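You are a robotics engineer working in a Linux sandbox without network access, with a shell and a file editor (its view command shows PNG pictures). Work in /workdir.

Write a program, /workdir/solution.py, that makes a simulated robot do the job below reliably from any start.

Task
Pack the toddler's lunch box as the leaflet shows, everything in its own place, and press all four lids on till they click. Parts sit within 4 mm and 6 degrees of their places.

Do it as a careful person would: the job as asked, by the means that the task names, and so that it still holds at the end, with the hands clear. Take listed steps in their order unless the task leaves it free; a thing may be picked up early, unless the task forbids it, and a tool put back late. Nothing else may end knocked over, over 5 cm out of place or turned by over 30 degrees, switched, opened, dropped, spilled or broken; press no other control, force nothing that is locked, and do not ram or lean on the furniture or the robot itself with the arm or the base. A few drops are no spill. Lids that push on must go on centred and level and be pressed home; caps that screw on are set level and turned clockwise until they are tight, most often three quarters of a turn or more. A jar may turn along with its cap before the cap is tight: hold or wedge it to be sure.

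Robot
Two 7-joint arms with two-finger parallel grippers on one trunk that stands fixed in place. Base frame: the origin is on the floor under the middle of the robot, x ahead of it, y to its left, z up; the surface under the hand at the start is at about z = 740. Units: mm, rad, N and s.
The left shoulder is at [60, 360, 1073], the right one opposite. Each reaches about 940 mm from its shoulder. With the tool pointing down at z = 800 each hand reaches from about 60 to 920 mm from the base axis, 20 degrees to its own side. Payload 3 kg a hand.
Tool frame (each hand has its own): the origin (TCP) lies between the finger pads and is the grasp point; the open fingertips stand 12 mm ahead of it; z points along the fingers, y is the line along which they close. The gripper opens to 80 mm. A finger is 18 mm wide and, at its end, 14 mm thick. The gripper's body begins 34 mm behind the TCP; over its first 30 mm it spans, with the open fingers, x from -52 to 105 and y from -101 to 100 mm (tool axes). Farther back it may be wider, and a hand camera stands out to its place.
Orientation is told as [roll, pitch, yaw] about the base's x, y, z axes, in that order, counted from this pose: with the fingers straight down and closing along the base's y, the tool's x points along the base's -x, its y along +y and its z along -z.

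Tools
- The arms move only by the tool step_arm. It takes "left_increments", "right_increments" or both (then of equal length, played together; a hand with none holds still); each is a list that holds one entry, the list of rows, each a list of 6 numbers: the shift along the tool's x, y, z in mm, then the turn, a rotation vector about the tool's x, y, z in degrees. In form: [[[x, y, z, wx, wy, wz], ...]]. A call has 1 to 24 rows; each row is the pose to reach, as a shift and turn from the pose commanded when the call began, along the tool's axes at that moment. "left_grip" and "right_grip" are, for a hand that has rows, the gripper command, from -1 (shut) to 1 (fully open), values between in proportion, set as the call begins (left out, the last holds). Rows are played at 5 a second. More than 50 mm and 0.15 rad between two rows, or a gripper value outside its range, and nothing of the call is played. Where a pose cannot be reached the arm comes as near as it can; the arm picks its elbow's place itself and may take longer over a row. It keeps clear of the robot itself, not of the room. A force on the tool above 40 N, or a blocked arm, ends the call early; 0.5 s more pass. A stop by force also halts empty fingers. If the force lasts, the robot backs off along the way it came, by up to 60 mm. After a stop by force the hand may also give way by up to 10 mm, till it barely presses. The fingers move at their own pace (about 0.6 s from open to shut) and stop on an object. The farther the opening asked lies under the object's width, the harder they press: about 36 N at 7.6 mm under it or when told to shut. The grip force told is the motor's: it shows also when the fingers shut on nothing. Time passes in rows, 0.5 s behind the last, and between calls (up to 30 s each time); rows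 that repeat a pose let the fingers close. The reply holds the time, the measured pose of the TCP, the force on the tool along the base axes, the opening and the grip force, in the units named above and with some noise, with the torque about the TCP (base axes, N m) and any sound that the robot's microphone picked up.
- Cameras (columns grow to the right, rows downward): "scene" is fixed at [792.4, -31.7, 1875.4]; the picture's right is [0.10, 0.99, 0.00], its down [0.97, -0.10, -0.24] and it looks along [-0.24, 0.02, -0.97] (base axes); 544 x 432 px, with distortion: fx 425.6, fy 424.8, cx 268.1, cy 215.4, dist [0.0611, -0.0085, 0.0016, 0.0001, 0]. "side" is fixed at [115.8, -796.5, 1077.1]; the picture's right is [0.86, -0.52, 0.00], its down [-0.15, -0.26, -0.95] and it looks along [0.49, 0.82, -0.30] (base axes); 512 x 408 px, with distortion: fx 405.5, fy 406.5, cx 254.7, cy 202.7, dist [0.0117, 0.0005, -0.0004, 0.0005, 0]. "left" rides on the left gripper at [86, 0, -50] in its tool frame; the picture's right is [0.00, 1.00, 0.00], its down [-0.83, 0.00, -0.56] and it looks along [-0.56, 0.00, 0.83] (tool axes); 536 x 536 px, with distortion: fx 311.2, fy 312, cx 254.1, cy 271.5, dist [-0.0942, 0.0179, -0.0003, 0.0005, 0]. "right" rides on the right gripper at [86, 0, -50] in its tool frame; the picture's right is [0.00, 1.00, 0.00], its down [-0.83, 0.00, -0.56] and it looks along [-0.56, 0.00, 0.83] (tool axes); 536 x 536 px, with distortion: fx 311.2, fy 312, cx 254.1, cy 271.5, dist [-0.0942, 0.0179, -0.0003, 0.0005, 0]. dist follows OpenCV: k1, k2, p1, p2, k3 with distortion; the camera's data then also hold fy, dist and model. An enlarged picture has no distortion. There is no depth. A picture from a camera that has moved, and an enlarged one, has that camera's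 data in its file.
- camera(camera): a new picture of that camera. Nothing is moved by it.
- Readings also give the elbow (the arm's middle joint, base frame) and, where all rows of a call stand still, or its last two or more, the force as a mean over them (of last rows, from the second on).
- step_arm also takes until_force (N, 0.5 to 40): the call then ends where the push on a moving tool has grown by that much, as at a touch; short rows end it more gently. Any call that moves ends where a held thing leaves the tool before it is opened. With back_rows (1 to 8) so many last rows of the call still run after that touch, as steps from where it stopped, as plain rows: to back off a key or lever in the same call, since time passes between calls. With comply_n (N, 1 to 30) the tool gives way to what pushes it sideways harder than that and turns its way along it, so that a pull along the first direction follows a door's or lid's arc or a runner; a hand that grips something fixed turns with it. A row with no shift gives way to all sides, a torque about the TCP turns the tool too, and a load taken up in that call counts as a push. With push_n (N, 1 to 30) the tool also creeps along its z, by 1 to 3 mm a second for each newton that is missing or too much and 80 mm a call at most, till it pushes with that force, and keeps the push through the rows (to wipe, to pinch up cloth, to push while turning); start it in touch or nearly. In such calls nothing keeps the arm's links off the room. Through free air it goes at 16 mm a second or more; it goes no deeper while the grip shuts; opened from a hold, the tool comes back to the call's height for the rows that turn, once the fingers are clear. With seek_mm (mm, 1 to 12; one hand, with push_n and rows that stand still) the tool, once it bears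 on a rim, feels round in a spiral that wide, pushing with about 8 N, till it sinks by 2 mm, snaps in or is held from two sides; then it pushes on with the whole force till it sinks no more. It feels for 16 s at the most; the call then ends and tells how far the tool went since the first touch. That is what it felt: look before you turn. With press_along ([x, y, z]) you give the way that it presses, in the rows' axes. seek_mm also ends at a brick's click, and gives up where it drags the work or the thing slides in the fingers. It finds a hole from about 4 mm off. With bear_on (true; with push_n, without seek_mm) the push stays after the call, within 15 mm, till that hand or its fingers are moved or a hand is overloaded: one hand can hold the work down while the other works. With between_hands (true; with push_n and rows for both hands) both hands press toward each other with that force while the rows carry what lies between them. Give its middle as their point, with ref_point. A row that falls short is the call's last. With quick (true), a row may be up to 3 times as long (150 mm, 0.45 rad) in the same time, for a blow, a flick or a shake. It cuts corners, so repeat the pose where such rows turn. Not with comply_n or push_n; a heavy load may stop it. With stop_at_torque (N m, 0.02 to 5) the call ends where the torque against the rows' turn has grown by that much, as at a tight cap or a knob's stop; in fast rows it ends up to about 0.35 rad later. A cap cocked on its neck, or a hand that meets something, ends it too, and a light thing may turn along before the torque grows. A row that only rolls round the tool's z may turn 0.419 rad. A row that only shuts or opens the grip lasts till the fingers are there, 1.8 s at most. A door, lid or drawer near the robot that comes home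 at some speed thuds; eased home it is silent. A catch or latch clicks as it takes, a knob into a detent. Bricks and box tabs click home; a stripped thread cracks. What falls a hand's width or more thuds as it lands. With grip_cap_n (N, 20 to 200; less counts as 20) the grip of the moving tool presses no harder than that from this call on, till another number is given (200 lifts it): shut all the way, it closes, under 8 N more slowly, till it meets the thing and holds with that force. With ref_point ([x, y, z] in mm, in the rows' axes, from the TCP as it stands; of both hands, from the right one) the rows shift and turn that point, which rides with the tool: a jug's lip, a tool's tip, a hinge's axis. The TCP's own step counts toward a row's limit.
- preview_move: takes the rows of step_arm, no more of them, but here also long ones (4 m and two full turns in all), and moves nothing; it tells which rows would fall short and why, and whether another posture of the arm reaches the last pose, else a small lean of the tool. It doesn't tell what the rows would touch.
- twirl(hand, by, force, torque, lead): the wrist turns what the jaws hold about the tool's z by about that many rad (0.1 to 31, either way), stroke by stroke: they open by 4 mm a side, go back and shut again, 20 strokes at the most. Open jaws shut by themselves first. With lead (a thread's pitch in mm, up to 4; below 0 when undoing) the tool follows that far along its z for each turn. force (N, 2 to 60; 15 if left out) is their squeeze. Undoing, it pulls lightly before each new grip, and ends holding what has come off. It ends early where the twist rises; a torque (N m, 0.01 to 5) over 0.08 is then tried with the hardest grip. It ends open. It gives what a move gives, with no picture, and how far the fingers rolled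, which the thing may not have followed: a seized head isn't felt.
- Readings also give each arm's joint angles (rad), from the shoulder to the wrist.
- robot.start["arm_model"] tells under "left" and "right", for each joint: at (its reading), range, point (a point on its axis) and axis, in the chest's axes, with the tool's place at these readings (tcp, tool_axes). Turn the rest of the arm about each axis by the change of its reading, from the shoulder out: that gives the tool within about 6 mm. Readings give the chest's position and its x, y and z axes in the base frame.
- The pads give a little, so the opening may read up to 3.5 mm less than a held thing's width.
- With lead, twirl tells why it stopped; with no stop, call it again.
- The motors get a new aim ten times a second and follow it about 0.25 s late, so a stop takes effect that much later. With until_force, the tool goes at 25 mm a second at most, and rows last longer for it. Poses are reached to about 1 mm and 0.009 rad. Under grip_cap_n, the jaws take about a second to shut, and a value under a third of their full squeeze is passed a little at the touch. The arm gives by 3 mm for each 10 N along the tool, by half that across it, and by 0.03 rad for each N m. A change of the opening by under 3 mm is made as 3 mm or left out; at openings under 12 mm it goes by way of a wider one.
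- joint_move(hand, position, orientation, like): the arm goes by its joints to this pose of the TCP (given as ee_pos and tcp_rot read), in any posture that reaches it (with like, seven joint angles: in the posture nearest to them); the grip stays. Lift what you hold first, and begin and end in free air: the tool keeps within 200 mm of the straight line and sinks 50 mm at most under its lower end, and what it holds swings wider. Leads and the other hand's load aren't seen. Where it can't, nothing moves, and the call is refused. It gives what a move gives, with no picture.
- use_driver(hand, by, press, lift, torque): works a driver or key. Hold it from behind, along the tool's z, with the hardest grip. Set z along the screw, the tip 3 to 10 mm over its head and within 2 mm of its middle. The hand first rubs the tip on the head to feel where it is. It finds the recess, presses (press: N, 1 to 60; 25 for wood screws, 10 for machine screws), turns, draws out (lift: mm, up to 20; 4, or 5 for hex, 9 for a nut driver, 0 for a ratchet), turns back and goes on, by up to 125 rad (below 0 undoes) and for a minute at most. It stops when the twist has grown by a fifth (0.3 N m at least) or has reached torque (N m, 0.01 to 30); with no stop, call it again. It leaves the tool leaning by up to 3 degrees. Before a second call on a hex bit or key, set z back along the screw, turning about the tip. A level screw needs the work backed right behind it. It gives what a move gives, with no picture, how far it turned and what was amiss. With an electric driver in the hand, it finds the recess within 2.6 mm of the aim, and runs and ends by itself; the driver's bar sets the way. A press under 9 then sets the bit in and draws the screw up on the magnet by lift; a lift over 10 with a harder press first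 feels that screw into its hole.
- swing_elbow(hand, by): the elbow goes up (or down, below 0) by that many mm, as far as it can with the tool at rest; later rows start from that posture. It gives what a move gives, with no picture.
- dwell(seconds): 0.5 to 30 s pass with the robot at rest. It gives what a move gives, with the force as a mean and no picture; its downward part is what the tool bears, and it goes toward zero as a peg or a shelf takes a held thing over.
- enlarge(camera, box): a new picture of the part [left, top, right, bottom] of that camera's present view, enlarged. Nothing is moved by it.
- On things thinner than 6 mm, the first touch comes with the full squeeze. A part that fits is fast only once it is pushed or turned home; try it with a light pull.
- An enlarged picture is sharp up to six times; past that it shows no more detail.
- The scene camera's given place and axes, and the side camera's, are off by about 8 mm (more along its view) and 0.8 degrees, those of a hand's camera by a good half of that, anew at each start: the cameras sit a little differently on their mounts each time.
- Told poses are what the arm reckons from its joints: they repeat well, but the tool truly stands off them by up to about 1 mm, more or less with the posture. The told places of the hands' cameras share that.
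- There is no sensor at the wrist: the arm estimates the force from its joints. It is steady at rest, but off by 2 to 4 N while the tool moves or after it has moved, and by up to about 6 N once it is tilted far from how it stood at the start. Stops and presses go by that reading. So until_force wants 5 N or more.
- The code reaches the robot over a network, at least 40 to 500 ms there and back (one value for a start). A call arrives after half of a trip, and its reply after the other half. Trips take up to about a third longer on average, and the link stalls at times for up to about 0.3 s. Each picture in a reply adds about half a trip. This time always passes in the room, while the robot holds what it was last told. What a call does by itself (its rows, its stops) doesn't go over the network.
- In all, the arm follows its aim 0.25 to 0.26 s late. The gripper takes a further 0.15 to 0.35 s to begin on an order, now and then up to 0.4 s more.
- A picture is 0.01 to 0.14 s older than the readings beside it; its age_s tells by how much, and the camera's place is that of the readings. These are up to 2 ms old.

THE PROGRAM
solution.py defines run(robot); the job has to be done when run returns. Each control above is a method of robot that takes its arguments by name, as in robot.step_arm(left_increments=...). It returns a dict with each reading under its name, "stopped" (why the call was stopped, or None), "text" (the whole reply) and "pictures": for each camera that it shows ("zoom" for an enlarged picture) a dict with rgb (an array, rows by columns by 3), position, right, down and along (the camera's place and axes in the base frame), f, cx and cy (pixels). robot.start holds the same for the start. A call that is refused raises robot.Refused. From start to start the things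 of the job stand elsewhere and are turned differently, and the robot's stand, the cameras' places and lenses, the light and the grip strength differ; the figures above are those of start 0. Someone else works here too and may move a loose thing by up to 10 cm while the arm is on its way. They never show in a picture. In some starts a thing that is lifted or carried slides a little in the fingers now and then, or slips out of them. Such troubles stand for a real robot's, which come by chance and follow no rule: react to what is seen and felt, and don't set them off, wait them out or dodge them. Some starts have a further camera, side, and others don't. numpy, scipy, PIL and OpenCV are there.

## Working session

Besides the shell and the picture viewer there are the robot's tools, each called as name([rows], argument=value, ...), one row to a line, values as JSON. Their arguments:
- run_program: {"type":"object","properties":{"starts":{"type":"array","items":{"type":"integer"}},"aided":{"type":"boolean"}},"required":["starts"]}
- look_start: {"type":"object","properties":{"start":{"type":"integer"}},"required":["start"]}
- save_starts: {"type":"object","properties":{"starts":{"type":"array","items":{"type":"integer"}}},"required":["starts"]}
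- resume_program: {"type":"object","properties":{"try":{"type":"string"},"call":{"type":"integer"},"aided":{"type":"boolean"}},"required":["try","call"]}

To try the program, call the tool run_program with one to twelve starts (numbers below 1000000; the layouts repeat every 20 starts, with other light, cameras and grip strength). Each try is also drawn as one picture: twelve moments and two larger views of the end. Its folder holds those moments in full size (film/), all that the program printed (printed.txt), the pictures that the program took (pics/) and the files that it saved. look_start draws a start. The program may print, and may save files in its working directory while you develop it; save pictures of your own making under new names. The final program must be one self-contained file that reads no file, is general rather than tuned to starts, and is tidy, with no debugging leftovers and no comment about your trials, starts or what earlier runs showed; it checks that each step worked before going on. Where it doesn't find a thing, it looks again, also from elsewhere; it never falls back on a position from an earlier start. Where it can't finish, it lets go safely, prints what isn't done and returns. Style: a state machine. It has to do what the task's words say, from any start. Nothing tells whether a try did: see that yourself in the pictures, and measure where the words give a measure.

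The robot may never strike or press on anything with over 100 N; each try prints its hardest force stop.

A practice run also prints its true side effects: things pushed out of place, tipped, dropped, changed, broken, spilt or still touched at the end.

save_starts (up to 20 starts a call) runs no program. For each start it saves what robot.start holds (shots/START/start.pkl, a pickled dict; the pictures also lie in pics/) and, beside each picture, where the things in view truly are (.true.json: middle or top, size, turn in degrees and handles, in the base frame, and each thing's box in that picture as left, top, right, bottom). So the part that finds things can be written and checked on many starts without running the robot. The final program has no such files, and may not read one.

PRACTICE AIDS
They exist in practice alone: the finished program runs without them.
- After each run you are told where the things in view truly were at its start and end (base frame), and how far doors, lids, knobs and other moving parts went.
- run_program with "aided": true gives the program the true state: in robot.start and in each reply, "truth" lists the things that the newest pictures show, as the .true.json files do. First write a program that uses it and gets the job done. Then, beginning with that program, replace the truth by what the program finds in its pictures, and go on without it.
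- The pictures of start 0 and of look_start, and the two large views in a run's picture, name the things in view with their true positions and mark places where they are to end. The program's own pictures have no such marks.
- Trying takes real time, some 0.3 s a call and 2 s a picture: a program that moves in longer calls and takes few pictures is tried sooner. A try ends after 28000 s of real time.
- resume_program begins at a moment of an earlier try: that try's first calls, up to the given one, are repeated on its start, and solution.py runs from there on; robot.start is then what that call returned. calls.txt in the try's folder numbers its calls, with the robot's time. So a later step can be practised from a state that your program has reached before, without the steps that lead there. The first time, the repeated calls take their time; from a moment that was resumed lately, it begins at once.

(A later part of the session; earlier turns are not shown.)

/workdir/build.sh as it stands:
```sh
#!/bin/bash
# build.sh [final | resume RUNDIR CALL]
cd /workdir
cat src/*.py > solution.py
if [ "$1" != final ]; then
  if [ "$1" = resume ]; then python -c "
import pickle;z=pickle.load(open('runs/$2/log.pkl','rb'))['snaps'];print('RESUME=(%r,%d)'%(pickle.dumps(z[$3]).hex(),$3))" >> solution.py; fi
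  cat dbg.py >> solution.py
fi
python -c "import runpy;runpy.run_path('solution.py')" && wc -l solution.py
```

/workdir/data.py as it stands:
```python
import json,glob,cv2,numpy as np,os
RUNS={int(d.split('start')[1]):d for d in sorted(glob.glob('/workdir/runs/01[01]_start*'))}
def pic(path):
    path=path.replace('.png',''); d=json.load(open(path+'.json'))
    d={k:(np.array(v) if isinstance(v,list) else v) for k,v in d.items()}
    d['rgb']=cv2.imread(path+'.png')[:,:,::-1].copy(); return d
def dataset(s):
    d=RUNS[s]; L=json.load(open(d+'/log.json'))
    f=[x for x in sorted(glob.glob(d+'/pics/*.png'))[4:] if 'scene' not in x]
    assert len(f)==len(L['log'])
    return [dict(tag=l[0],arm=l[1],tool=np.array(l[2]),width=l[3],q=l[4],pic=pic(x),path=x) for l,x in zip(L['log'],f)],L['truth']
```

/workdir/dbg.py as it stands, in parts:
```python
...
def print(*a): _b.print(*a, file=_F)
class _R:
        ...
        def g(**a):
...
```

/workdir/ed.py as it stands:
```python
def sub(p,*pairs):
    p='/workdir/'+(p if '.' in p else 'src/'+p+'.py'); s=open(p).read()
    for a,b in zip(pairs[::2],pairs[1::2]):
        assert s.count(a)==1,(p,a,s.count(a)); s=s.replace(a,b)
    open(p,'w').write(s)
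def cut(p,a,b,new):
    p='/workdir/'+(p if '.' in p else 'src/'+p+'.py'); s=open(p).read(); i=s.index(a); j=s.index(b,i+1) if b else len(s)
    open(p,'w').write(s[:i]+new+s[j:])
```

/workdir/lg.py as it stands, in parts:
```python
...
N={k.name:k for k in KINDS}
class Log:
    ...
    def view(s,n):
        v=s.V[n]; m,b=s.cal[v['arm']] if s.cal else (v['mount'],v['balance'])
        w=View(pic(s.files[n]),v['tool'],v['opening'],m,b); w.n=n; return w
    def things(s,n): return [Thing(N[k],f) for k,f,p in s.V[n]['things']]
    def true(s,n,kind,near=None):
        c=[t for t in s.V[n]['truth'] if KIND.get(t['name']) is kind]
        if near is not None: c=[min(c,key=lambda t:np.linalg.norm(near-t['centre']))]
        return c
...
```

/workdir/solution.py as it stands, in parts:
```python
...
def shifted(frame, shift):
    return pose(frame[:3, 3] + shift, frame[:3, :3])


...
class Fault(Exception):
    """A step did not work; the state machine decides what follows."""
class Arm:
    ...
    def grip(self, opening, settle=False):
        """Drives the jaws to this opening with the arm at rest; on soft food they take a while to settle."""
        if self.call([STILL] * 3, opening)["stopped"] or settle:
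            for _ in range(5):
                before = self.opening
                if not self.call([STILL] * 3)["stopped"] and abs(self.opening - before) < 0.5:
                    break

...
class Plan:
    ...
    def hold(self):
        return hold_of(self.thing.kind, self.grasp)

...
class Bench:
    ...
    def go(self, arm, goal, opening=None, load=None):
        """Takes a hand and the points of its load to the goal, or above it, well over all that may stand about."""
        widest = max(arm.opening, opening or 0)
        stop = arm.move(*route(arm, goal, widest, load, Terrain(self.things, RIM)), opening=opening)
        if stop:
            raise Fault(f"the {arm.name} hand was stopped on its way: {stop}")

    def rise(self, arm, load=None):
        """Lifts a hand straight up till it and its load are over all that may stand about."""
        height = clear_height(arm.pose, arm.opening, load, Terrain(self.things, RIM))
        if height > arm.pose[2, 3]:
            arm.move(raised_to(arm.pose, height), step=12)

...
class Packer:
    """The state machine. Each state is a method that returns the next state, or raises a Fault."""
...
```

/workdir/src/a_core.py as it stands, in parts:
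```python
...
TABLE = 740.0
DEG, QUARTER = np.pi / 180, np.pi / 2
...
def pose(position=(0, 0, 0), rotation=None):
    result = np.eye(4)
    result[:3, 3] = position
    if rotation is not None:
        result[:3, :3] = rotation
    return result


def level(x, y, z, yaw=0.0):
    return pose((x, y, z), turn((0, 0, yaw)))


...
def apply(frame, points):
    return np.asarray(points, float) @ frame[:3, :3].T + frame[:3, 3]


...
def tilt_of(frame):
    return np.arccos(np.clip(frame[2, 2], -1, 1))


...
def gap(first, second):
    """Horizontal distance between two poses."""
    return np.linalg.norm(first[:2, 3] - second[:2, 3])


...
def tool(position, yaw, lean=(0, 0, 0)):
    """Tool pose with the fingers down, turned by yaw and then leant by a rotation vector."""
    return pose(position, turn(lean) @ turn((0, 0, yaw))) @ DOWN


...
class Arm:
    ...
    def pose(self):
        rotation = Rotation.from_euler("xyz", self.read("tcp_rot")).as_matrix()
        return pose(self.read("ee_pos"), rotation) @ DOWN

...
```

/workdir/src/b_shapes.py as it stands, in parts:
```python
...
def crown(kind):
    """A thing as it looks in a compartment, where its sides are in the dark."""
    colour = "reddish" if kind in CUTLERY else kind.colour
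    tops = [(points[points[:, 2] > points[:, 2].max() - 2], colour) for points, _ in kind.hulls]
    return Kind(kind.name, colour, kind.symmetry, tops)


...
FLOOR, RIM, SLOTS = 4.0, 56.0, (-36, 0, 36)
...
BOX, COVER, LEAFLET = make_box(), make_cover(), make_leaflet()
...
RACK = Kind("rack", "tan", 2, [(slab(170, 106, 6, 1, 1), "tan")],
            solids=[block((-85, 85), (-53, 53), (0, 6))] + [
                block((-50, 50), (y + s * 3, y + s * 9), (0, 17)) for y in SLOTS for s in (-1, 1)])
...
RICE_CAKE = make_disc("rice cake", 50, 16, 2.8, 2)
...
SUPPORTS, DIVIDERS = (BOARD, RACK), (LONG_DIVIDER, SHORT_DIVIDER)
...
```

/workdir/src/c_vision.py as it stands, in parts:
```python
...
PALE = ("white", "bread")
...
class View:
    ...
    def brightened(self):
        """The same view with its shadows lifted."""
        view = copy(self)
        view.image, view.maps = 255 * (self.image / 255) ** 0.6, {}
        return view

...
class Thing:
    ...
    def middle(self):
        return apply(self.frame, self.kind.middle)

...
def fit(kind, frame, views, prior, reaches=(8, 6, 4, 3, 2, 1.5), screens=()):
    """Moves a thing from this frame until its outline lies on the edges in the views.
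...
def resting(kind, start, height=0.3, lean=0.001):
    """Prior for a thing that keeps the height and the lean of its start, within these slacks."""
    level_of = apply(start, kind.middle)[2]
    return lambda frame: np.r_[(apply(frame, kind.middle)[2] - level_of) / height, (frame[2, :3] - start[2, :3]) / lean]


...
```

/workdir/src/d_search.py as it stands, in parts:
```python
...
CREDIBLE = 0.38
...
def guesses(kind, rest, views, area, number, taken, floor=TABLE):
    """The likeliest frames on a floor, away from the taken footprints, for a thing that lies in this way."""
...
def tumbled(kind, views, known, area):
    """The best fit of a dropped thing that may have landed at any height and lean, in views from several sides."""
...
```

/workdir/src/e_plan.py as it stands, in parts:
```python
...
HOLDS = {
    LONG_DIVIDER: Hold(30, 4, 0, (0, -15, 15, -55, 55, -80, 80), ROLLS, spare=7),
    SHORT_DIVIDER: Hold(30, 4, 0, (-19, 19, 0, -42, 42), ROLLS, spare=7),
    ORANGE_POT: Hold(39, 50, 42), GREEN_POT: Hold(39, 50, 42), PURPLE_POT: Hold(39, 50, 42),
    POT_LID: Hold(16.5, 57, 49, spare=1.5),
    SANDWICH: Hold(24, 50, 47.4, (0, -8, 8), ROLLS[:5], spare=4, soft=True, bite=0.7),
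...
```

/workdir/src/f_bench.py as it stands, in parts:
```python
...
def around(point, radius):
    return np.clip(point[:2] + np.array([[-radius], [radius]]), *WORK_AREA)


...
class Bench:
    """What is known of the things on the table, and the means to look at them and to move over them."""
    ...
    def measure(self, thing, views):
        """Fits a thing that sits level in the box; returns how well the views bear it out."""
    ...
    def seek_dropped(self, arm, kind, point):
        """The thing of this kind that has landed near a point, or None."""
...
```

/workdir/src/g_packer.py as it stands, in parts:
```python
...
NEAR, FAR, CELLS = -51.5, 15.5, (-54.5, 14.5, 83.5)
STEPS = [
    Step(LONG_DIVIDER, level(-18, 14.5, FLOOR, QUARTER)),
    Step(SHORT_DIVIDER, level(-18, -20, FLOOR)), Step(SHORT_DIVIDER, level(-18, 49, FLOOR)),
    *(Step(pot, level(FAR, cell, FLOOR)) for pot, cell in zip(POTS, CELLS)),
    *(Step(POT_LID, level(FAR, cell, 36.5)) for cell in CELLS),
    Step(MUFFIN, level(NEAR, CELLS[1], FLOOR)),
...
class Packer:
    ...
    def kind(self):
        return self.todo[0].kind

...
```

```bash
cd /workdir; sed -n 1,135p src/c_vision.py; sed -n '/^def fit/,$p' src/c_vision.py
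```

```text
# ----------------------------------------------------------------------------- seeing

# colour: middle of its hues, their half range, least and greatest saturation
COLOURS = {
    "blue": (216, 14, 0.45, 2), "lime": (79, 15, 0.45, 2), "green": (110, 20, 0.4, 2),
    "yellow": (50, 13, 0.5, 2), "orange": (19, 11, 0.68, 2), "brown": (20, 11, 0.48, 2),
    "red": (2, 11, 0.5, 2), "jam": (358, 22, 0.42, 2), "pink": (338, 17, 0.25, 0.8), "warm pink": (348, 27, 0.25, 2),
    "purple": (255, 30, 0.35, 2), "ice": (187, 20, 0.17, 0.65), "wood": (38, 13, 0.26, 0.75),
    "tan": (25, 11, 0.42, 0.9), "mirroring lime": (100, 78, 0.15, 2), "reddish": (350, 42, 0.15, 2),
    "bread": (50, 18, 0.1, 0.46), "white": (45, 400, -1, 0.3),
}
PALE = ("white", "bread")


def hand_blocks(opening):
    """The gripper's body, pads and fingers in the tool frame."""
    half = opening / 2
    blocks = [block((-32, 32), (-101, 101), (-64, -34))]
    for s in (-1, 1):
        blocks += [block((-9, 9), (s * half, s * (half + 14)), (-9, 12)),
                   block((-11, 11), (s * (half + 4), s * (half + 21)), (-16, -9)),
                   block((-11, 11), (s * (half + 8), s * (half + 27)), (-34, -16))]
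    return blocks


def hidden(eye, points, frame, solids, swell=0.0):
    """Which points the bounding blocks of some solids hide from the eye."""
    start = apply(inverse(frame), eye)
    rays = apply(inverse(frame), points) - start + 1e-9
    near = (np.array([solid.min(0) for solid in solids])[:, None] - swell - start) / rays
    far = (np.array([solid.max(0) for solid in solids])[:, None] + swell - start) / rays
    enter, leave = np.minimum(near, far).max(2), np.maximum(near, far).min(2)
    return np.any((enter < leave) & (leave > 0) & (enter < 1 - (1.5 + 2 * swell) / np.linalg.norm(rays, axis=1)), axis=0)


class View:
    """A hand camera's picture with the pose of the camera and of its tool."""

    def __init__(self, picture, tool_pose, opening, mount, balance):
        axes = np.array([picture["right"], picture["down"], picture["along"]]).T
        self.told = pose(picture["position"], turn(turn_vector(axes)))
        self.tool, self.hand = tool_pose, hand_blocks(opening)
        self.focal = np.array([picture["f"], picture.get("fy", picture["f"])])
        self.centre = np.array([picture["cx"], picture["cy"]])
        self.dist = np.array(picture.get("dist", np.zeros(5)), float)
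        self.raw = picture["rgb"]
        self.limit = np.array(self.raw.shape[1::-1]) - 1
        self.remount(mount)
        self.rebalance(balance)

    def remount(self, mount):
        self.frame = self.told @ pose(mount[:3], turn(mount[3:]))
        self.eye = self.frame[:3, 3]

    def rebalance(self, balance):
        self.image = cv2.GaussianBlur((self.raw / balance).astype(np.float32), (0, 0), 0.8)
        self.maps = {}

    def brightened(self):
        """The same view with its shadows lifted."""
        view = copy(self)
        view.image, view.maps = 255 * (self.image / 255) ** 0.6, {}
        return view

    def project(self, points):
        """Pixels and depths of points in the base frame."""
        local = (points - self.eye) @ self.frame[:3, :3]
        depth = np.maximum(local[:, 2], 1.0)
        x, y = np.clip(local[:, :2] / depth[:, None], -1.5, 1.5).T
        k1, k2, p1, p2, k3 = self.dist
        r = x * x + y * y
        gain = 1 + r * (k1 + r * (k2 + r * k3))
        bent = np.c_[x * gain + 2 * p1 * x * y + p2 * (r + 2 * x * x), y * gain + p1 * (r + 2 * y * y) + 2 * p2 * x * y]
        return bent * self.focal + self.centre, depth

    def sees(self, points, margin=4):
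        """Which points lie in the picture and not behind the robot's own hand."""
        pixels, depth = self.project(points)
        inside = (depth > 20) & np.all((pixels > margin) & (pixels < self.limit - margin), axis=1)
        return inside & ~hidden(self.eye, points, self.tool, self.hand, 1.0)

    @cached_property
    def field(self):
        """1 for the pixels that show the room, 0 for those of the hand and of the picture's border."""
        rows, columns = np.mgrid[:self.limit[1] + 1:4, :self.limit[0] + 1:4]
        flat = cv2.undistortPoints(((np.c_[columns.ravel(), rows.ravel()] - self.centre) / self.focal)[:, None],
                                   np.eye(3), self.dist)[:, 0]
        seen = self.sees(apply(self.frame, 500 * np.c_[flat, np.ones(len(flat))])).reshape(rows.shape)
        return cv2.resize(cv2.erode(seen.astype(np.uint8), np.ones((3, 3))), self.raw.shape[1::-1])

    def sample(self, image, pixels):
        return cv2.remap(image, pixels.astype(np.float32), None, cv2.INTER_LINEAR, borderMode=cv2.BORDER_REPLICATE)

    def likeness(self, colour):
        """For each pixel, from 0 to 1, how well it has this colour."""
        middle, spread, least, most = COLOURS[colour]
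        hue, saturation, value = cv2.split(cv2.cvtColor(self.image / 255, cv2.COLOR_RGB2HSV))
        terms = [(spread - abs(wrap(hue - middle, 360))) / 6, (saturation - least) / 0.12,
                 (most - saturation) / 0.12, (value - 0.04) / 0.04]
        return np.clip(np.min(terms, axis=0) + 0.5, 0, 1).astype(np.float32)

    def contrast(self, colour):
        """A map that falls where a thing of this colour ends; pale things end where it gets darker."""
        if colour not in self.maps:
            like = self.likeness(colour)
            self.maps = dict(list(self.maps.items())[-1:])      # they are large, so two are kept at most
            self.maps[colour] = 0.8 * (np.log(self.image[..., 1:] + 12).sum(2) + like) if colour in PALE else like
        return self.maps[colour]


def along_polygon(corners, spacing):
    """Evenly spread points on a closed polygon, and its direction at each."""
    sides = np.roll(corners, -1, axis=0) - corners
    lengths = np.linalg.norm(sides, axis=1)
    ends = np.cumsum(lengths)
    marks = np.arange(spacing / 2, ends[-1], spacing)
    index = np.searchsorted(ends, marks)
    direction = unit(sides[index])
    return corners[index] + direction * (marks - ends[index] + lengths[index])[:, None], direction


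def outline(kind, frame, view, screens=()):
    """The edges that a thing should show: per colour, its points, their pixels, outward normals and depths."""
    eye = apply(inverse(frame), view.eye)
    gaze = unit(kind.points.mean(0) - eye)
    across = unit(np.cross(gaze, [0.31, 0.95, 0.05]))
    axes = np.array([across, np.cross(gaze, across), gaze]).T

    def flat(points):
        local = (points - eye) @ axes
        return (100 * local[:, :2] / np.maximum(local[:, 2:], 1.0)).astype(np.float32)

    loops = [(points[cv2.convexHull(flat(points), returnPoints=False)[::-1, 0]], colour) for points, colour in kind.hulls]
def fit(kind, frame, views, prior, reaches=(8, 6, 4, 3, 2, 1.5), screens=()):
    """Moves a thing from this frame until its outline lies on the edges in the views.

    prior(frame) gives further residuals that say where the thing can be.
    """
    for reach in reaches:
        sets = [(match(kind, frame, view, reach, screens), view) for view in views]
        edges = np.vstack([found for found, _ in sets])
        if len(edges) < 8:
            return Thing(kind, frame)
        change = adjust(
            lambda c: np.concatenate([misses(found, moved(frame, c, kind.middle), view) for found, view in sets]),
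            np.array([0.05] * 3 + [0.001] * 3), 0.3 * edges[:, 8], np.maximum(0.6 * reach / edges[:, 7], 1.2),
            lambda c: prior(moved(frame, c, kind.middle)))
        frame = moved(frame, change, kind.middle)
    edges = np.vstack([match(kind, frame, view, 2.0, screens) for view in views])
    near = abs(edges[:, 9]) < np.maximum(1.0 / edges[:, 7], 1.2)
    return Thing(kind, frame, float((near * edges[:, 8]).sum() / max(len(edges), 30)), len(edges))


def snugness(thing, views, screens):
    """How closely, from 0 to 1, a thing's outline lies on those of its edges that enlarged views show."""
    edges = np.vstack([match(thing.kind, thing.frame, view, 1.5, screens) for view in views])
    return edges[:, 8] @ np.exp(-(edges[:, 9] * edges[:, 7] / 0.35) ** 2) / (edges[:, 8].sum() + 1)


def resting(kind, start, height=0.3, lean=0.001):
    """Prior for a thing that keeps the height and the lean of its start, within these slacks."""
    level_of = apply(start, kind.middle)[2]
    return lambda frame: np.r_[(apply(frame, kind.middle)[2] - level_of) / height, (frame[2, :3] - start[2, :3]) / lean]


def close_to(start, about, slacks, axes=np.eye(3)):
    """Prior for a thing near its start; slacks are for the shifts of a point and the turns, along these axes."""
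    def prior(frame):
        shift = apply(frame, about) - apply(start, about)
        return np.r_[shift @ axes, turn_vector(frame[:3, :3] @ start[:3, :3].T) @ axes] / slacks
    return prior


def facing(box_frame, views):
    """The box's frame the right way round: its outline is the same both ways, but not its partitions."""
    def evidence(frame):
        total = 0.0
        for view, partition in product(views, PARTITIONS[:2]):
            low, high = partition.min(0), partition.max(0)
            across = np.eye(3)[np.argmin(high - low)]
            middle, along = (low + high) / 2 + UP * high[2] / 2, (high - low) * (1 - across - UP)
            line = middle + np.linspace(-0.4, 0.4, 25)[:, None] * along
            points = apply(frame, line[:, None] + np.arange(-4, 5)[:, None] * across)
            if view.sees(points[:, 4]).all():
                light = view.sample(view.image, view.project(points.reshape(-1, 3))[0].reshape(25, 9, 2)).sum(2)
                total += abs(np.median(np.diff(np.log(light + 15)), axis=0)).sum()
        return total

    return max((box_frame, box_frame @ level(0, 0, 0, np.pi)), key=evidence)


def notched(divider, views):
    """A fallen divider's frame the right way round: its outline is much the same both ways, but not its notches."""
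    kind = divider.kind

    def filled(frame):
        return sum(view.sample(view.contrast(kind.colour), view.project(apply(frame, NOTCHES[kind]))[0][None]).sum()
                   for view in views)

    return min((divider.frame, rolled(divider.frame, kind, np.pi)), key=filled)


def calibrate(views, box_frame):
    """The error of a hand camera's told pose, and the fitted box, from views of the box."""
    mount = np.zeros(6)
    spread = np.array([5, 5, 5, 0.01, 0.01, 0.01])

    def placed(change):
        for view in views:
            view.remount(mount + change[:6])
        return moved(box_frame, np.r_[change[6:8], 0, 0, 0, change[8]], np.zeros(3))

    def residuals(change):
        frame = placed(change)
        return np.concatenate([misses(found, frame, view) for found, view in sets])

    box_frame = placed(np.zeros(9))
    for reach in (14, 10, 6, 4, 3, 2, 2):
        sets = [(match(BOX, box_frame, view, reach), view) for view in views]
        edges = np.vstack([found for found, _ in sets])
        change = adjust(residuals, np.array([0.05] * 3 + [2e-4] * 3 + [0.05, 0.05, 5e-4]), 0.3 * edges[:, 8],
                        np.maximum(0.6 * reach / edges[:, 7], 1.0), lambda c: (mount + c[:6]) / spread)
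        box_frame = placed(change)
        mount = mount + change[:6]
    return mount, fit(BOX, box_frame, views, None, reaches=())


def table_colour(views):
    """The colour cast of a camera: the tint of the grey table top in its pictures."""
    tints = []
    for view in views:
        pixels = view.raw[:int(0.6 * view.limit[1]):4, ::4].reshape(-1, 3).astype(float)
        top = pixels.max(1)
        grey = (np.ptp(pixels, axis=1) < 0.35 * top) & (top > 60) & (top < 190)
        tints.append(pixels[grey] / pixels[grey].mean(1, keepdims=True))
    return np.median(np.vstack(tints), axis=0)
```

```bash
cd /workdir; cat > b1.py <<'E'
from lg import *
L=Log('059_start243'); vs=[L.view(k) for k in (322,324,326)]; W=L.things(324); kind=RICE_CAKE
area=around(vs[1].tool[:3,3],135)
for name,V in (('plain',vs),('bright',[v.brightened() for v in vs])):
    t=tumbled(kind,V,W,area); print(name,t.middle,t.score,t.seen,tilt_of(t.frame)/DEG)
    for floor in (744,):
        alike=[x for x in W if x.kind.colour in PALE]
        print([g[:3,3] for g in guesses(kind,kind.landings[0],V,area,6,[x.footprint for x in alike],floor)])
    f=level(600,-112,744)
    screens=[x for x in W if x.kind in (BOX,RACK,*DIVIDERS)]
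    r=fit(kind,f,V,resting(kind,f,15,.4),(14,10,7,5,3,2,1.5),screens); print(' from truth',r.middle,r.score,r.seen)
    r=fit(crown(kind),f,V,resting(kind,f,15,.4),(8,5,4,3.5),screens); print(' crown from truth',r.middle,r.score,r.seen)
B=Bench.__new__(Bench); B.box=W[0]; B.loose=W[1:]; B.packed=[]
for z in (0,16):
    t=Thing(kind,W[0].frame@level(NEAR,CELLS[0],FLOOR+z)); print(z,B.measure(t,vs),t.middle)
    for v in vs:
        t=Thing(kind,W[0].frame@level(NEAR,CELLS[0],FLOOR+z)); print('   ',B.measure(t,[v]),t.middle)
E
python b1.py; grep -n "def crown" -A12 src/b_shapes.py; sed -n 135,215p src/c_vision.py
```

```text
plain [ 496.5 -123.7  767.9] 0.18388698877952994 500 49.49825146620892
[array([ 537.9, -200.7,  744. ]), array([516.9,  30.3, 744. ]), array([ 486.9, -125.7,  744. ]), array([483.9, -68.7, 744. ])]
 from truth [ 599.  -111.3  750.4] 0.6888361046546428 421
 crown from truth [ 598.  -109.4  743.6] 0.7055867881139862 214
bright [511.   19.8 800.3] 0.2498485988025551 381 24.276603175166503
[array([516.9,  30.3, 744. ]), array([ 489.9, -119.7,  744. ]), array([ 537.9, -200.7,  744. ]), array([483.9, -71.7, 744. ])]
 from truth [ 598.6 -111.   750.4] 0.7217669421555223 444
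 crown from truth [ 598.  -109.7  744.1] 0.7334743777281558 221
0 0.6448430494476327 [ 598.7 -110.1  752. ]
    0.6771428574408803 [ 598.4 -110.9  752. ]
    0.7272727272727273 [ 598.7 -109.3  752. ]
    0.8228571429848671 [ 598.8 -109.8  752. ]
16 0.3042417745956611 [ 595.2 -102.8  768. ]
    0.43116337215745604 [ 595.7 -105.   768. ]
    0.5254017820993027 [ 598.7 -102.9  768. ]
    0.30376264627103683 [ 595.2 -102.8  768. ]
78:def crown(kind):
79-    """A thing as it looks in a compartment, where its sides are in the dark."""
80-    colour = "reddish" if kind in CUTLERY else kind.colour
81-    tops = [(points[points[:, 2] > points[:, 2].max() - 2], colour) for points, _ in kind.hulls]
82-    return Kind(kind.name, colour, kind.symmetry, tops)
83-
84-
85-def make_pot(colour):
86-    body = np.vstack([circle(21.8, 0), circle(23, 3.5), circle(25, 38)])
87-    return Kind(f"{colour} pot", colour, 0, [(body, colour)], tumbles=([0, 87, 0],))
88-
89-
90-def make_disc(name, diameter, height, edge, count):
    loops = [(points[cv2.convexHull(flat(points), returnPoints=False)[::-1, 0]], colour) for points, colour in kind.hulls]
    bodies = len(loops)
    for points, colour in kind.faces:
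        normal = unit(np.cross(points - points[0], np.roll(points, -1, axis=0) - points[0]).sum(0))
        seen = flat(points) * np.float32(view.focal[0] / 100)
        if normal @ (eye - points.mean(0)) > 0 and cv2.contourArea(seen) > 1.8 * cv2.arcLength(seen, True):
            loops.append((points, colour))
    result = []
    for number, (corners, colour) in enumerate(loops):
        points, direction = along_polygon(corners, np.clip(max(kind.size) / 30, 2.0, 4.0))
        placed = apply(frame, points)
        keep = view.sees(placed)
        for other in range(bodies if number < bodies else 0):
            if np.linalg.norm(kind.centres[other] - eye) < np.linalg.norm(kind.centres[number] - eye):
                border = flat(loops[other][0])
                sides = unit(np.roll(border, -1, axis=0) - border)
                offsets = flat(points)[:, None] - border
                keep &= (offsets[..., 1] * sides[:, 0] - offsets[..., 0] * sides[:, 1]).max(1) > 0.05
        for screen in screens:
            keep &= ~hidden(view.eye, placed, screen.frame, screen.kind.solids, 0.5)
        if keep.any():
            pixels, depth = view.project(placed[keep])
            tangent = unit(view.project(apply(frame, points[keep] + 0.2 * direction[keep]))[0] - pixels)
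            result.append((colour, points[keep], pixels, np.c_[-tangent[:, 1], tangent[:, 0]], depth))
    return result


def match(kind, frame, view, reach, screens=()):
    """Finds, within reach (mm) of each outline point, the edge in the picture.

    Returns rows of: the point (3), its edge's pixel (2), the normal (2), mm per pixel, the edge's
    clearness from 0 to 1, and its offset in pixels.
    """
    found = [np.zeros((0, 10))]
    for colour, points, pixels, normals, depth in outline(kind, frame, view, screens):
        if colour == "pink" and abs(frame[2, 0]) > 0.7:     # on its end, the fork is lit by what it stands on
            colour = "warm pink"
        scale = depth / view.focal[0]
        span = np.clip(reach / scale, 2.0, 40.0)
        steps = np.arange(-int(span.max()) - 4, int(span.max()) + 5.0)
        line = pixels[:, None] + normals[:, None] * steps[:, None]
        aside = 1.3 * normals[:, None, ::-1] * (1, -1)
        colours = sum(view.sample(view.image, line + k * aside) for k in (-1, 0, 1)) / 3
        inside = view.sample(view.contrast(colour), line)
        change = (colours[:, 2:] - colours[:, :-2]) / 2
        if colour not in PALE:
            change -= 0.85 * change.mean(2, keepdims=True)
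        slope = np.linalg.norm(change, axis=2)
        slope, before, after = slope[:, 2:-2], slope[:, 1:-3], slope[:, 3:-1]
        light = (colours[:, 1:-5] + colours[:, 5:-1]).max(2) / 2 + 25
        fall = np.clip((inside[:, :-6] + inside[:, 1:-5] - inside[:, 5:-1] - inside[:, 6:]) / 2, 0, 1)
        clear = np.minimum(slope / light / 0.035, 1) * (0.2 + 0.8 * np.minimum(2 * fall, 1))
        offset = steps[3:-3] + np.clip((before - after) / (2 * (before + after - 2 * slope) - 1e-6), -0.5, 0.5)
        peak = (slope >= before) & (slope > after) & (abs(offset) <= span[:, None])
        merit = peak * clear * (slope / light) ** 0.3 * np.exp(-(offset / span[:, None]) ** 2)
        best = np.arange(len(points)), merit.argmax(1)
        found.append(np.c_[points, pixels + normals * offset[best][:, None], normals, scale,
                           clear[best] * peak[best], offset[best]])
    return np.vstack(found)


def misses(edges, frame, view):
    """How far, in pixels, a thing's outline lies from the edges found."""
    return ((view.project(apply(frame, edges[:, :3]))[0] - edges[:, 3:5]) * edges[:, 5:7]).sum(1)


def adjust(residuals, nudges, weights, tolerance, prior):
    """Robust Gauss-Newton: the small change of parameters that makes residuals and prior least."""
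    change = np.zeros(len(nudges))
    base, base_prior = residuals(change), prior(change)
    probes = np.diag(nudges)
    slopes = np.array([residuals(probe) - base for probe in probes]).T
    prior_slopes = np.array([prior(probe) - base_prior for probe in probes]).T
    for _ in range(6):
        weight = weights / (1 + ((base + slopes @ change) / tolerance) ** 2) ** 2
        normal = slopes.T @ (slopes * weight[:, None]) + prior_slopes.T @ prior_slopes + 1e-7 * np.eye(len(change))
        change = -np.linalg.solve(normal, slopes.T @ (weight * base) + prior_slopes.T @ base_prior)
    return change * nudges


def moved(frame, change, about):
```

```bash
cd /workdir; python - <<'E'
from ed import sub
sub('d_search','''def tumbled(kind, views, known, area):
    """The best fit of a dropped thing that may have landed at any height and lean, in views from several sides."""
''','''def tumbled(kind, views, known, area, place):
    """The best fit of a dropped thing that may have landed at any height and lean, in views from several sides.

    Its own place is always tried: in the shade there it hardly stands out.
    """
''')
sub('d_search','''    fits = [Thing(kind, np.eye(4))]
    for floor, rest in product(TABLE + np.array([4, 24, 44]), kind.landings):
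        taken = [thing.footprint for thing in alike if thing.middle[2] > floor - 10]
        for frame in guesses(kind, rest, views, area, 3, taken, floor):
            found = fit(kind, frame, views, resting(kind, frame, 15, 0.4), (14, 10, 7, 5, 3, 2, 1.5), screens)
            if (apply(found.frame, kind.points)[:, 2].min() > TABLE - 3
                    and all(np.linalg.norm(found.middle - thing.middle) > 10 for thing in alike)):
                found.perched = True
                fits.append(found)
''','''    starts, fits = [place], [Thing(kind, np.eye(4))]
    for floor, rest in product(TABLE + np.array([4, 24, 44]), kind.landings):
        taken = [thing.footprint for thing in alike if thing.middle[2] > floor - 10]
        starts += guesses(kind, rest, views, area, 3, taken, floor)
    for frame in starts:
        found = fit(kind, frame, views, resting(kind, frame, 15, 0.4), (14, 10, 7, 5, 3, 2, 1.5), screens)
        if (apply(found.frame, kind.points)[:, 2].min() > TABLE - 3
                and all(np.linalg.norm(found.middle - thing.middle) > 10 for thing in alike)):
            found.perched = True
            fits.append(found)
''')
sub('f_bench','''    def seek_dropped(self, arm, kind, point):
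        """The thing of this kind that has landed near a point, or None."""''','''    def seek_dropped(self, arm, kind, point, place):
        """The thing of this kind that has landed near a point on its way to a place, or None."""''')
sub('f_bench','tumbled(kind, views, self.things, area)','tumbled(kind, views, self.things, area, place)')
sub('g_packer','bench.seek_dropped(arm, self.kind, self.last_seen)','bench.seek_dropped(arm, self.kind, self.last_seen, self.goal)')
sub('g_packer','bench.seek_dropped(arm, self.kind, plan.thing.middle)','bench.seek_dropped(arm, self.kind, plan.thing.middle, self.goal)')
E
cat > b2.py <<'E'
# every recorded search for a dropped part: what does the start from its own place give?
from lg import *
for d in sorted(glob.glob('/workdir/runs/0[3-5]*_start*')):
    try: L=Log(d.split('/')[-1])
    except Exception: continue
    ns=[n for n,v in L.V.items() if v['state']=='seek_dropped' and abs(v['tool'][2,3]-960)<3]
    for i in range(0,len(ns)-2,3):
        tri=ns[i:i+3]; v=L.V[tri[1]]
        if not v['truth'] or not L.snaps: continue
        kind=N[v['kind']]; W=L.things(tri[1])
        pre=[k for k in L.snaps if k<tri[0]]
        if not pre: continue
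        packed=sum(p for _,_,p in v['things']); st=STEPS[packed]
        if st.kind is not kind: continue
        place=W[0].frame@st.place
        try: vs=[L.view(k) for k in tri]
        except Exception: continue
        alike=[t for t in W if t.kind.colour==kind.colour or {t.kind.colour,kind.colour}<=set(PALE)]
        screens=[t for t in W if t.kind in (BOX,RACK,*DIVIDERS)]
        f=fit(kind,place,vs,resting(kind,place,15,.4),(14,10,7,5,3,2,1.5),screens)
        ok=apply(f.frame,kind.points)[:,2].min()>TABLE-3 and all(np.linalg.norm(f.middle-t.middle)>10 for t in alike)
        c=L.true(tri[1],kind); e=min([np.linalg.norm(f.middle-t['centre']) for t in c]+[999])
        if f.score>.25 and ok: print(d[-12:],tri[0],kind.name,packed,'s%.2f n%d'%(f.score,f.seen),'err %.0f'%e,f.middle)
E
time python b2.py
```

```text
/036_start89 203 pot lid 7 s0.51 n416 err 75 [611.8 -72.8 778.3]
/038_start99 362 rice cake 10 s0.54 n488 err 7 [ 548.5 -205.   758.8]
043_start135 177 pot lid 6 s0.42 n563 err 216 [ 622.9 -181.5  780.4]
053_start178 76 long divider 0 s0.47 n357 err 1 [666.2   3.  762.1]
054_start177 269 short divider 2 s0.92 n237 err 1 [583.1   4.9 780.6]
054_start182 129 short divider 1 s0.84 n225 err 2 [ 697.  -138.4  779.9]
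055_start190 364 sandwich 13 s0.42 n335 err 34 [615.1 -14.3 788.8]
056_start195 341 sandwich 13 s0.64 n56 err 25 [553.6 -46.2 779.2]
056_start199 178 pot lid 6 s0.45 n553 err 219 [ 613.9 -203.9  776.9]
059_start241 169 pot lid 6 s0.41 n563 err 231 [ 715.4 -109.1  793.9]
059_start243 322 rice cake 10 s0.69 n423 err 2 [ 599.  -111.3  750.4]
059_start243 329 rice cake 10 s0.85 n43 err 8 [ 596.3 -118.1  749.6]
real	0m14.077s
user	0m12.450s
sys	0m0.663s
```

```bash
cd /workdir; cp bak/src_0215/d_search.py src/d_search.py; python - <<'E'
from ed import sub
sub('f_bench','tumbled(kind, views, self.things, area, place)','tumbled(kind, views, self.things, area)')
sub('f_bench','''            found = plain[0]
        return found if found.score > CREDIBLE else None
''','''            found = plain[0]
        if found.score < 0.5 and HOLDS[kind].soft and gap(pose(point), place) < 100:    # shaded there, food hardly stands out
            shaded = Thing(kind, place, perched=True)
            if self.measure(shaded, views) > 0.5:
                return shaded
        return found if found.score > CREDIBLE else None
''')
E
cat > b2.py <<'E'
from lg import *
for d in sorted(glob.glob('/workdir/runs/0[2-5]*_start*')):
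    try: L=Log(d.split('/')[-1])
    except Exception: continue
    ns=[n for n,v in L.V.items() if v['state']=='seek_dropped' and abs(v['tool'][2,3]-960)<3]
    for i in range(0,len(ns)-2,3):
        tri=ns[i:i+3]; v=L.V[tri[1]]
        if not v['truth'] or not L.snaps: continue
        kind=N[v['kind']]; W=L.things(tri[1])
        packed=sum(p for _,_,p in v['things']); st=STEPS[packed]
        if st.kind is not kind or not HOLDS[kind].soft: continue
        place=W[0].frame@st.place
        if gap(v['tool'],place)>200: continue
        vs=[L.view(k) for k in tri]
        B=Bench.__new__(Bench); B.box=W[0]; B.loose=W[1:]; B.packed=[]
        f=Thing(kind,place); s=B.measure(f,vs)
        c=L.true(tri[1],kind); e=min([np.linalg.norm(f.middle-t['centre']) for t in c]+[999])
        print(d[-12:],tri[0],kind.name,packed,'gap %.0f s%.2f'%(gap(v['tool'],place),s),'err %.0f'%e,f.middle)
E
time python b2.py
```

```text
/038_start99 311 rice cake 10 gap 0 s0.44 err 5 [ 542.2 -202.6  752. ]
/038_start99 362 rice cake 10 gap 0 s0.38 err 2 [ 543.7 -206.5  752. ]
055_start190 364 sandwich 13 gap 21 s0.32 err 22 [610.6 -15.8 777. ]
059_start243 322 rice cake 10 gap 1 s0.64 err 2 [ 598.7 -110.1  752. ]
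real	0m2.819s
user	0m2.768s
sys	0m0.171s
```

```bash
cd /workdir; cat > hk_food.txt <<'E'
ONLY=14
PRE='''
import random
rnd=random.Random(int(P.robot.start['left_ee_pos'][0]*10))
_carry=Packer.carry; done=[]
def carry(s):
    if len(s.todo) not in done and s.plan.hold.soft and s.plan.spot is None:
        done.append(len(s.todo)); a=s.arm
        b.rise(a,s.load)
        off=np.array([rnd.uniform(-8,8),rnd.uniform(-8,12),12])
        b.go(a,shifted(s.plan.place.tool,off),load=s.load)
        a.grip(62); a.grip(46)
        raise Fault('emulated drop at %s'%off)
    return _carry(s)
Packer.carry=carry
'''
E
./build.sh; cat hk_food.txt >> solution.py
```

```text
2243 solution.py
```

run_program(starts=[251,255,256,257], aided=true)

```text
start 251: the program ran to its end; ended at 965 s after 476 calls; force stops 0; side effects: none; picture: runs/060_start251/film.png
truly, at the start (base frame, mm): lunch box middle [649.0, -92.0, 768.0], turned -90.0 degrees; long divider middle [827.0, 202.0, 764.0], turned -91.0 degrees; short divider middle [755.0, 203.0, 764.0], turned -91.0 degrees; short divider middle [791.0, 202.0, 764.0], turned -91.0 degrees; purple snack pot middle [546.0, -547.0, 759.0], turned 98.0 degrees; green snack pot middle [703.0, -273.0, 759.0], turned -24.0 degrees; orange snack pot middle [583.0, -262.0, 759.0], turned 112.0 degrees; sandwich square middle [484.0, 309.0, 757.0], turned -53.0 degrees; rice cake middle [492.0, 189.0, 756.0], turned -142.0 degrees; sandwich square middle [617.0, 384.0, 751.0], turned -129.0 degrees; rice cake middle [507.0, 108.0, 758.0], turned -90.0 degrees; mini muffin middle [648.0, 209.0, 770.0], turned -148.0 degrees; ice pack middle [821.0, -122.0, 763.0], turned -111.0 degrees; chunky spoon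 middle [481.0, -62.0, 748.0], turned 65.0 degrees; chunky fork middle [499.0, -217.0, 748.0], turned -95.0 degrees; snack pot lid middle [673.0, -444.0, 745.0], turned 169.0 degrees
truly, at the end (base frame, mm): lunch box middle [651.0, -92.0, 768.0], turned -90.0 degrees; long divider middle [633.0, -78.0, 762.0], turned -91.0 degrees; short divider middle [633.0, -112.0, 762.0], turned -1.0 degrees; short divider middle [634.0, -43.0, 762.0], turned 0.0 degrees; purple snack pot middle [669.0, -8.0, 763.0], turned 142.0 degrees; green snack pot middle [667.0, -76.0, 763.0], turned -10.0 degrees; orange snack pot middle [666.0, -146.0, 763.0], turned 111.0 degrees; sandwich square middle [582.0, 141.0, 761.0], turned -90.0 degrees; rice cake middle [492.0, 189.0, 756.0], turned -142.0 degrees; sandwich square middle [606.0, -19.0, 769.0], turned -180.0 degrees; rice cake middle [598.0, -146.0, 752.0], turned -142.0 degrees; mini muffin middle [597.0, -78.0, 764.0], turned -124.0 degrees; ice pack middle [821.0, -122.0, 763.0], turned -111.0 degrees; chunky spoon middle [481.0, -62.0, 748.0], turned 65.0 degrees; chunky fork middle [499.0, -217.0, 748.0], turned -95.0 degrees; snack pot lid middle [669.0, -8.0, 781.0], turned -146.0 degrees

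start 255: the program ran to its end; ended at 1007 s after 522 calls; force stops 0; side effects: none; picture: runs/060_start255/film.png
truly, at the start (base frame, mm): lunch box middle [604.0, -123.0, 768.0], turned -88.0 degrees; long divider middle [801.0, 189.0, 764.0], turned -87.0 degrees; short divider middle [729.0, 185.0, 764.0], turned -87.0 degrees; short divider middle [765.0, 187.0, 764.0], turned -87.0 degrees; purple snack pot middle [531.0, -322.0, 759.0], turned 168.0 degrees; green snack pot middle [546.0, -445.0, 759.0], turned -158.0 degrees; orange snack pot middle [761.0, -137.0, 759.0], turned 88.0 degrees; sandwich square middle [476.0, 130.0, 761.0], turned -161.0 degrees; rice cake middle [578.0, 52.0, 748.0], turned 176.0 degrees; sandwich square middle [583.0, 372.0, 757.0], turned 179.0 degrees; rice cake middle [534.0, 246.0, 758.0], turned 132.0 degrees; mini muffin middle [425.0, 211.0, 760.0], turned 167.0 degrees; ice pack middle [753.0, 11.0, 763.0], turned 78.0 degrees; chunky spoon middle [444.0, -16.0, 748.0], turned 125.0 degrees; chunky fork middle [440.0, -172.0, 748.0], turned 65.0 degrees; snack pot lid middle [448.0, -303.0, 745.0], turned -91.0 degrees
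truly, at the end (base frame, mm): lunch box middle [605.0, -124.0, 768.0], turned -88.0 degrees; long divider middle [586.0, -110.0, 762.0], turned -88.0 degrees; short divider middle [588.0, -145.0, 762.0], turned -178.0 degrees; short divider middle [586.0, -76.0, 762.0], turned 2.0 degrees; purple snack pot middle [618.0, -40.0, 763.0], turned -160.0 degrees; green snack pot middle [621.0, -108.0, 763.0], turned -127.0 degrees; orange snack pot middle [622.0, -178.0, 763.0], turned 91.0 degrees; sandwich square middle [552.0, -38.0, 755.0], turned -178.0 degrees; rice cake middle [555.0, -180.0, 752.0], turned 113.0 degrees; sandwich square middle [551.0, -41.0, 777.0], turned -177.0 degrees; rice cake middle [534.0, 245.0, 758.0], turned 132.0 degrees; mini muffin middle [554.0, -111.0, 764.0], turned 80.0 degrees; ice pack middle [753.0, 11.0, 763.0], turned 78.0 degrees; chunky spoon middle [444.0, -16.0, 748.0], turned 125.0 degrees; chunky fork middle [440.0, -172.0, 748.0], turned 65.0 degrees; snack pot lid middle [621.0, -108.0, 781.0], turned -76.0 degrees

start 256: the program ran to its end; ended at 1176 s after 562 calls; force stops 0; side effects: none; picture: runs/060_start256/film.png
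truly, at the start (base frame, mm): lunch box middle [645.0, 6.0, 768.0], turned -88.0 degrees; long divider middle [786.0, 261.0, 764.0], turned -96.0 degrees; short divider middle [715.0, 269.0, 764.0], turned -96.0 degrees; short divider middle [750.0, 265.0, 764.0], turned -96.0 degrees; purple snack pot middle [596.0, -305.0, 759.0], turned -102.0 degrees; green snack pot middle [580.0, -506.0, 759.0], turned 153.0 degrees; orange snack pot middle [589.0, -166.0, 759.0], turned 63.0 degrees; sandwich square middle [637.0, 284.0, 761.0], turned 116.0 degrees; rice cake middle [540.0, 310.0, 758.0], turned -12.0 degrees; sandwich square middle [581.0, 397.0, 761.0], turned -88.0 degrees; rice cake middle [437.0, 282.0, 748.0], turned -52.0 degrees; mini muffin middle [529.0, 202.0, 770.0], turned 17.0 degrees; ice pack middle [785.0, -6.0, 763.0], turned -92.0 degrees; chunky spoon middle [487.0, 116.0, 748.0], turned -168.0 degrees; chunky fork middle [488.0, 20.0, 748.0], turned 122.0 degrees; snack pot lid middle [483.0, -106.0, 745.0], turned -97.0 degrees
truly, at the end (base frame, mm): lunch box middle [649.0, 6.0, 768.0], turned -88.0 degrees; long divider middle [630.0, 20.0, 762.0], turned -88.0 degrees; short divider middle [629.0, 55.0, 762.0], turned 2.0 degrees; short divider middle [632.0, -14.0, 762.0], turned 2.0 degrees; purple snack pot middle [661.0, 91.0, 763.0], turned -69.0 degrees; green snack pot middle [666.0, 20.0, 763.0], turned -160.0 degrees; orange snack pot middle [668.0, -47.0, 763.0], turned 80.0 degrees; sandwich square middle [592.0, 80.0, 769.0], turned 100.0 degrees; rice cake middle [598.0, -45.0, 752.0], turned -1.0 degrees; sandwich square middle [604.0, -161.0, 751.0], turned -180.0 degrees; rice cake middle [598.0, -50.0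, 768.0], turned -20.0 degrees; mini muffin middle [597.0, 21.0, 764.0], turned 49.0 degrees; ice pack middle [785.0, -6.0, 763.0], turned -92.0 degrees; chunky spoon middle [487.0, 116.0, 748.0], turned -168.0 degrees; chunky fork middle [488.0, 20.0, 748.0], turned 122.0 degrees; snack pot lid middle [661.0, 91.0, 781.0], turned -68.0 degrees

start 257: the program ran to its end; ended at 830 s after 447 calls; force stops 0; side effects: none; picture: runs/060_start257/film.png
truly, at the start (base frame, mm): lunch box middle [595.0, -50.0, 768.0], turned -90.0 degrees; long divider middle [754.0, 266.0, 764.0], turned -82.0 degrees; short divider middle [683.0, 256.0, 764.0], turned -82.0 degrees; short divider middle [718.0, 261.0, 764.0], turned -82.0 degrees; purple snack pot middle [535.0, -345.0, 759.0], turned -110.0 degrees; green snack pot middle [526.0, -443.0, 759.0], turned 45.0 degrees; orange snack pot middle [549.0, -248.0, 759.0], turned -76.0 degrees; sandwich square middle [743.0, 425.0, 751.0], turned 68.0 degrees; rice cake middle [475.0, 239.0, 758.0], turned -70.0 degrees; sandwich square middle [476.0, 406.0, 758.0], turned -15.0 degrees; rice cake middle [459.0, 141.0, 754.0], turned 1.0 degrees; mini muffin middle [583.0, 156.0, 770.0], turned 105.0 degrees; ice pack middle [761.0, 80.0, 763.0], turned -149.0 degrees; chunky spoon middle [436.0, 29.0, 748.0], turned -100.0 degrees; chunky fork middle [437.0, -72.0, 748.0], turned 172.0 degrees; snack pot lid middle [450.0, -184.0, 745.0], turned -68.0 degrees
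truly, at the end (base frame, mm): lunch box middle [597.0, -49.0, 768.0], turned -90.0 degrees; long divider middle [579.0, -34.0, 762.0], turned -90.0 degrees; short divider middle [578.0, -69.0, 762.0], turned 0.0 degrees; short divider middle [579.0, 0.0, 762.0], turned 0.0 degrees; purple snack pot middle [612.0, 35.0, 763.0], turned -80.0 degrees; green snack pot middle [613.0, -34.0, 763.0], turned 89.0 degrees; orange snack pot middle [613.0, -102.0, 763.0], turned -69.0 degrees; sandwich square middle [545.0, 35.0, 755.0], turned 2.0 degrees; rice cake middle [544.0, -97.0, 752.0], turned -39.0 degrees; sandwich square middle [545.0, 33.0, 777.0], turned 1.0 degrees; rice cake middle [545.0, -105.0, 768.0], turned -5.0 degrees; mini muffin middle [545.0, -34.0, 764.0], turned 133.0 degrees; ice pack middle [761.0, 80.0, 763.0], turned -149.0 degrees; chunky spoon middle [436.0, 29.0, 748.0], turned -100.0 degrees; chunky fork middle [437.0, -72.0, 748.0], turned 172.0 degrees; snack pot lid middle [614.0, -102.0, 782.0], turned -53.0 degrees
```

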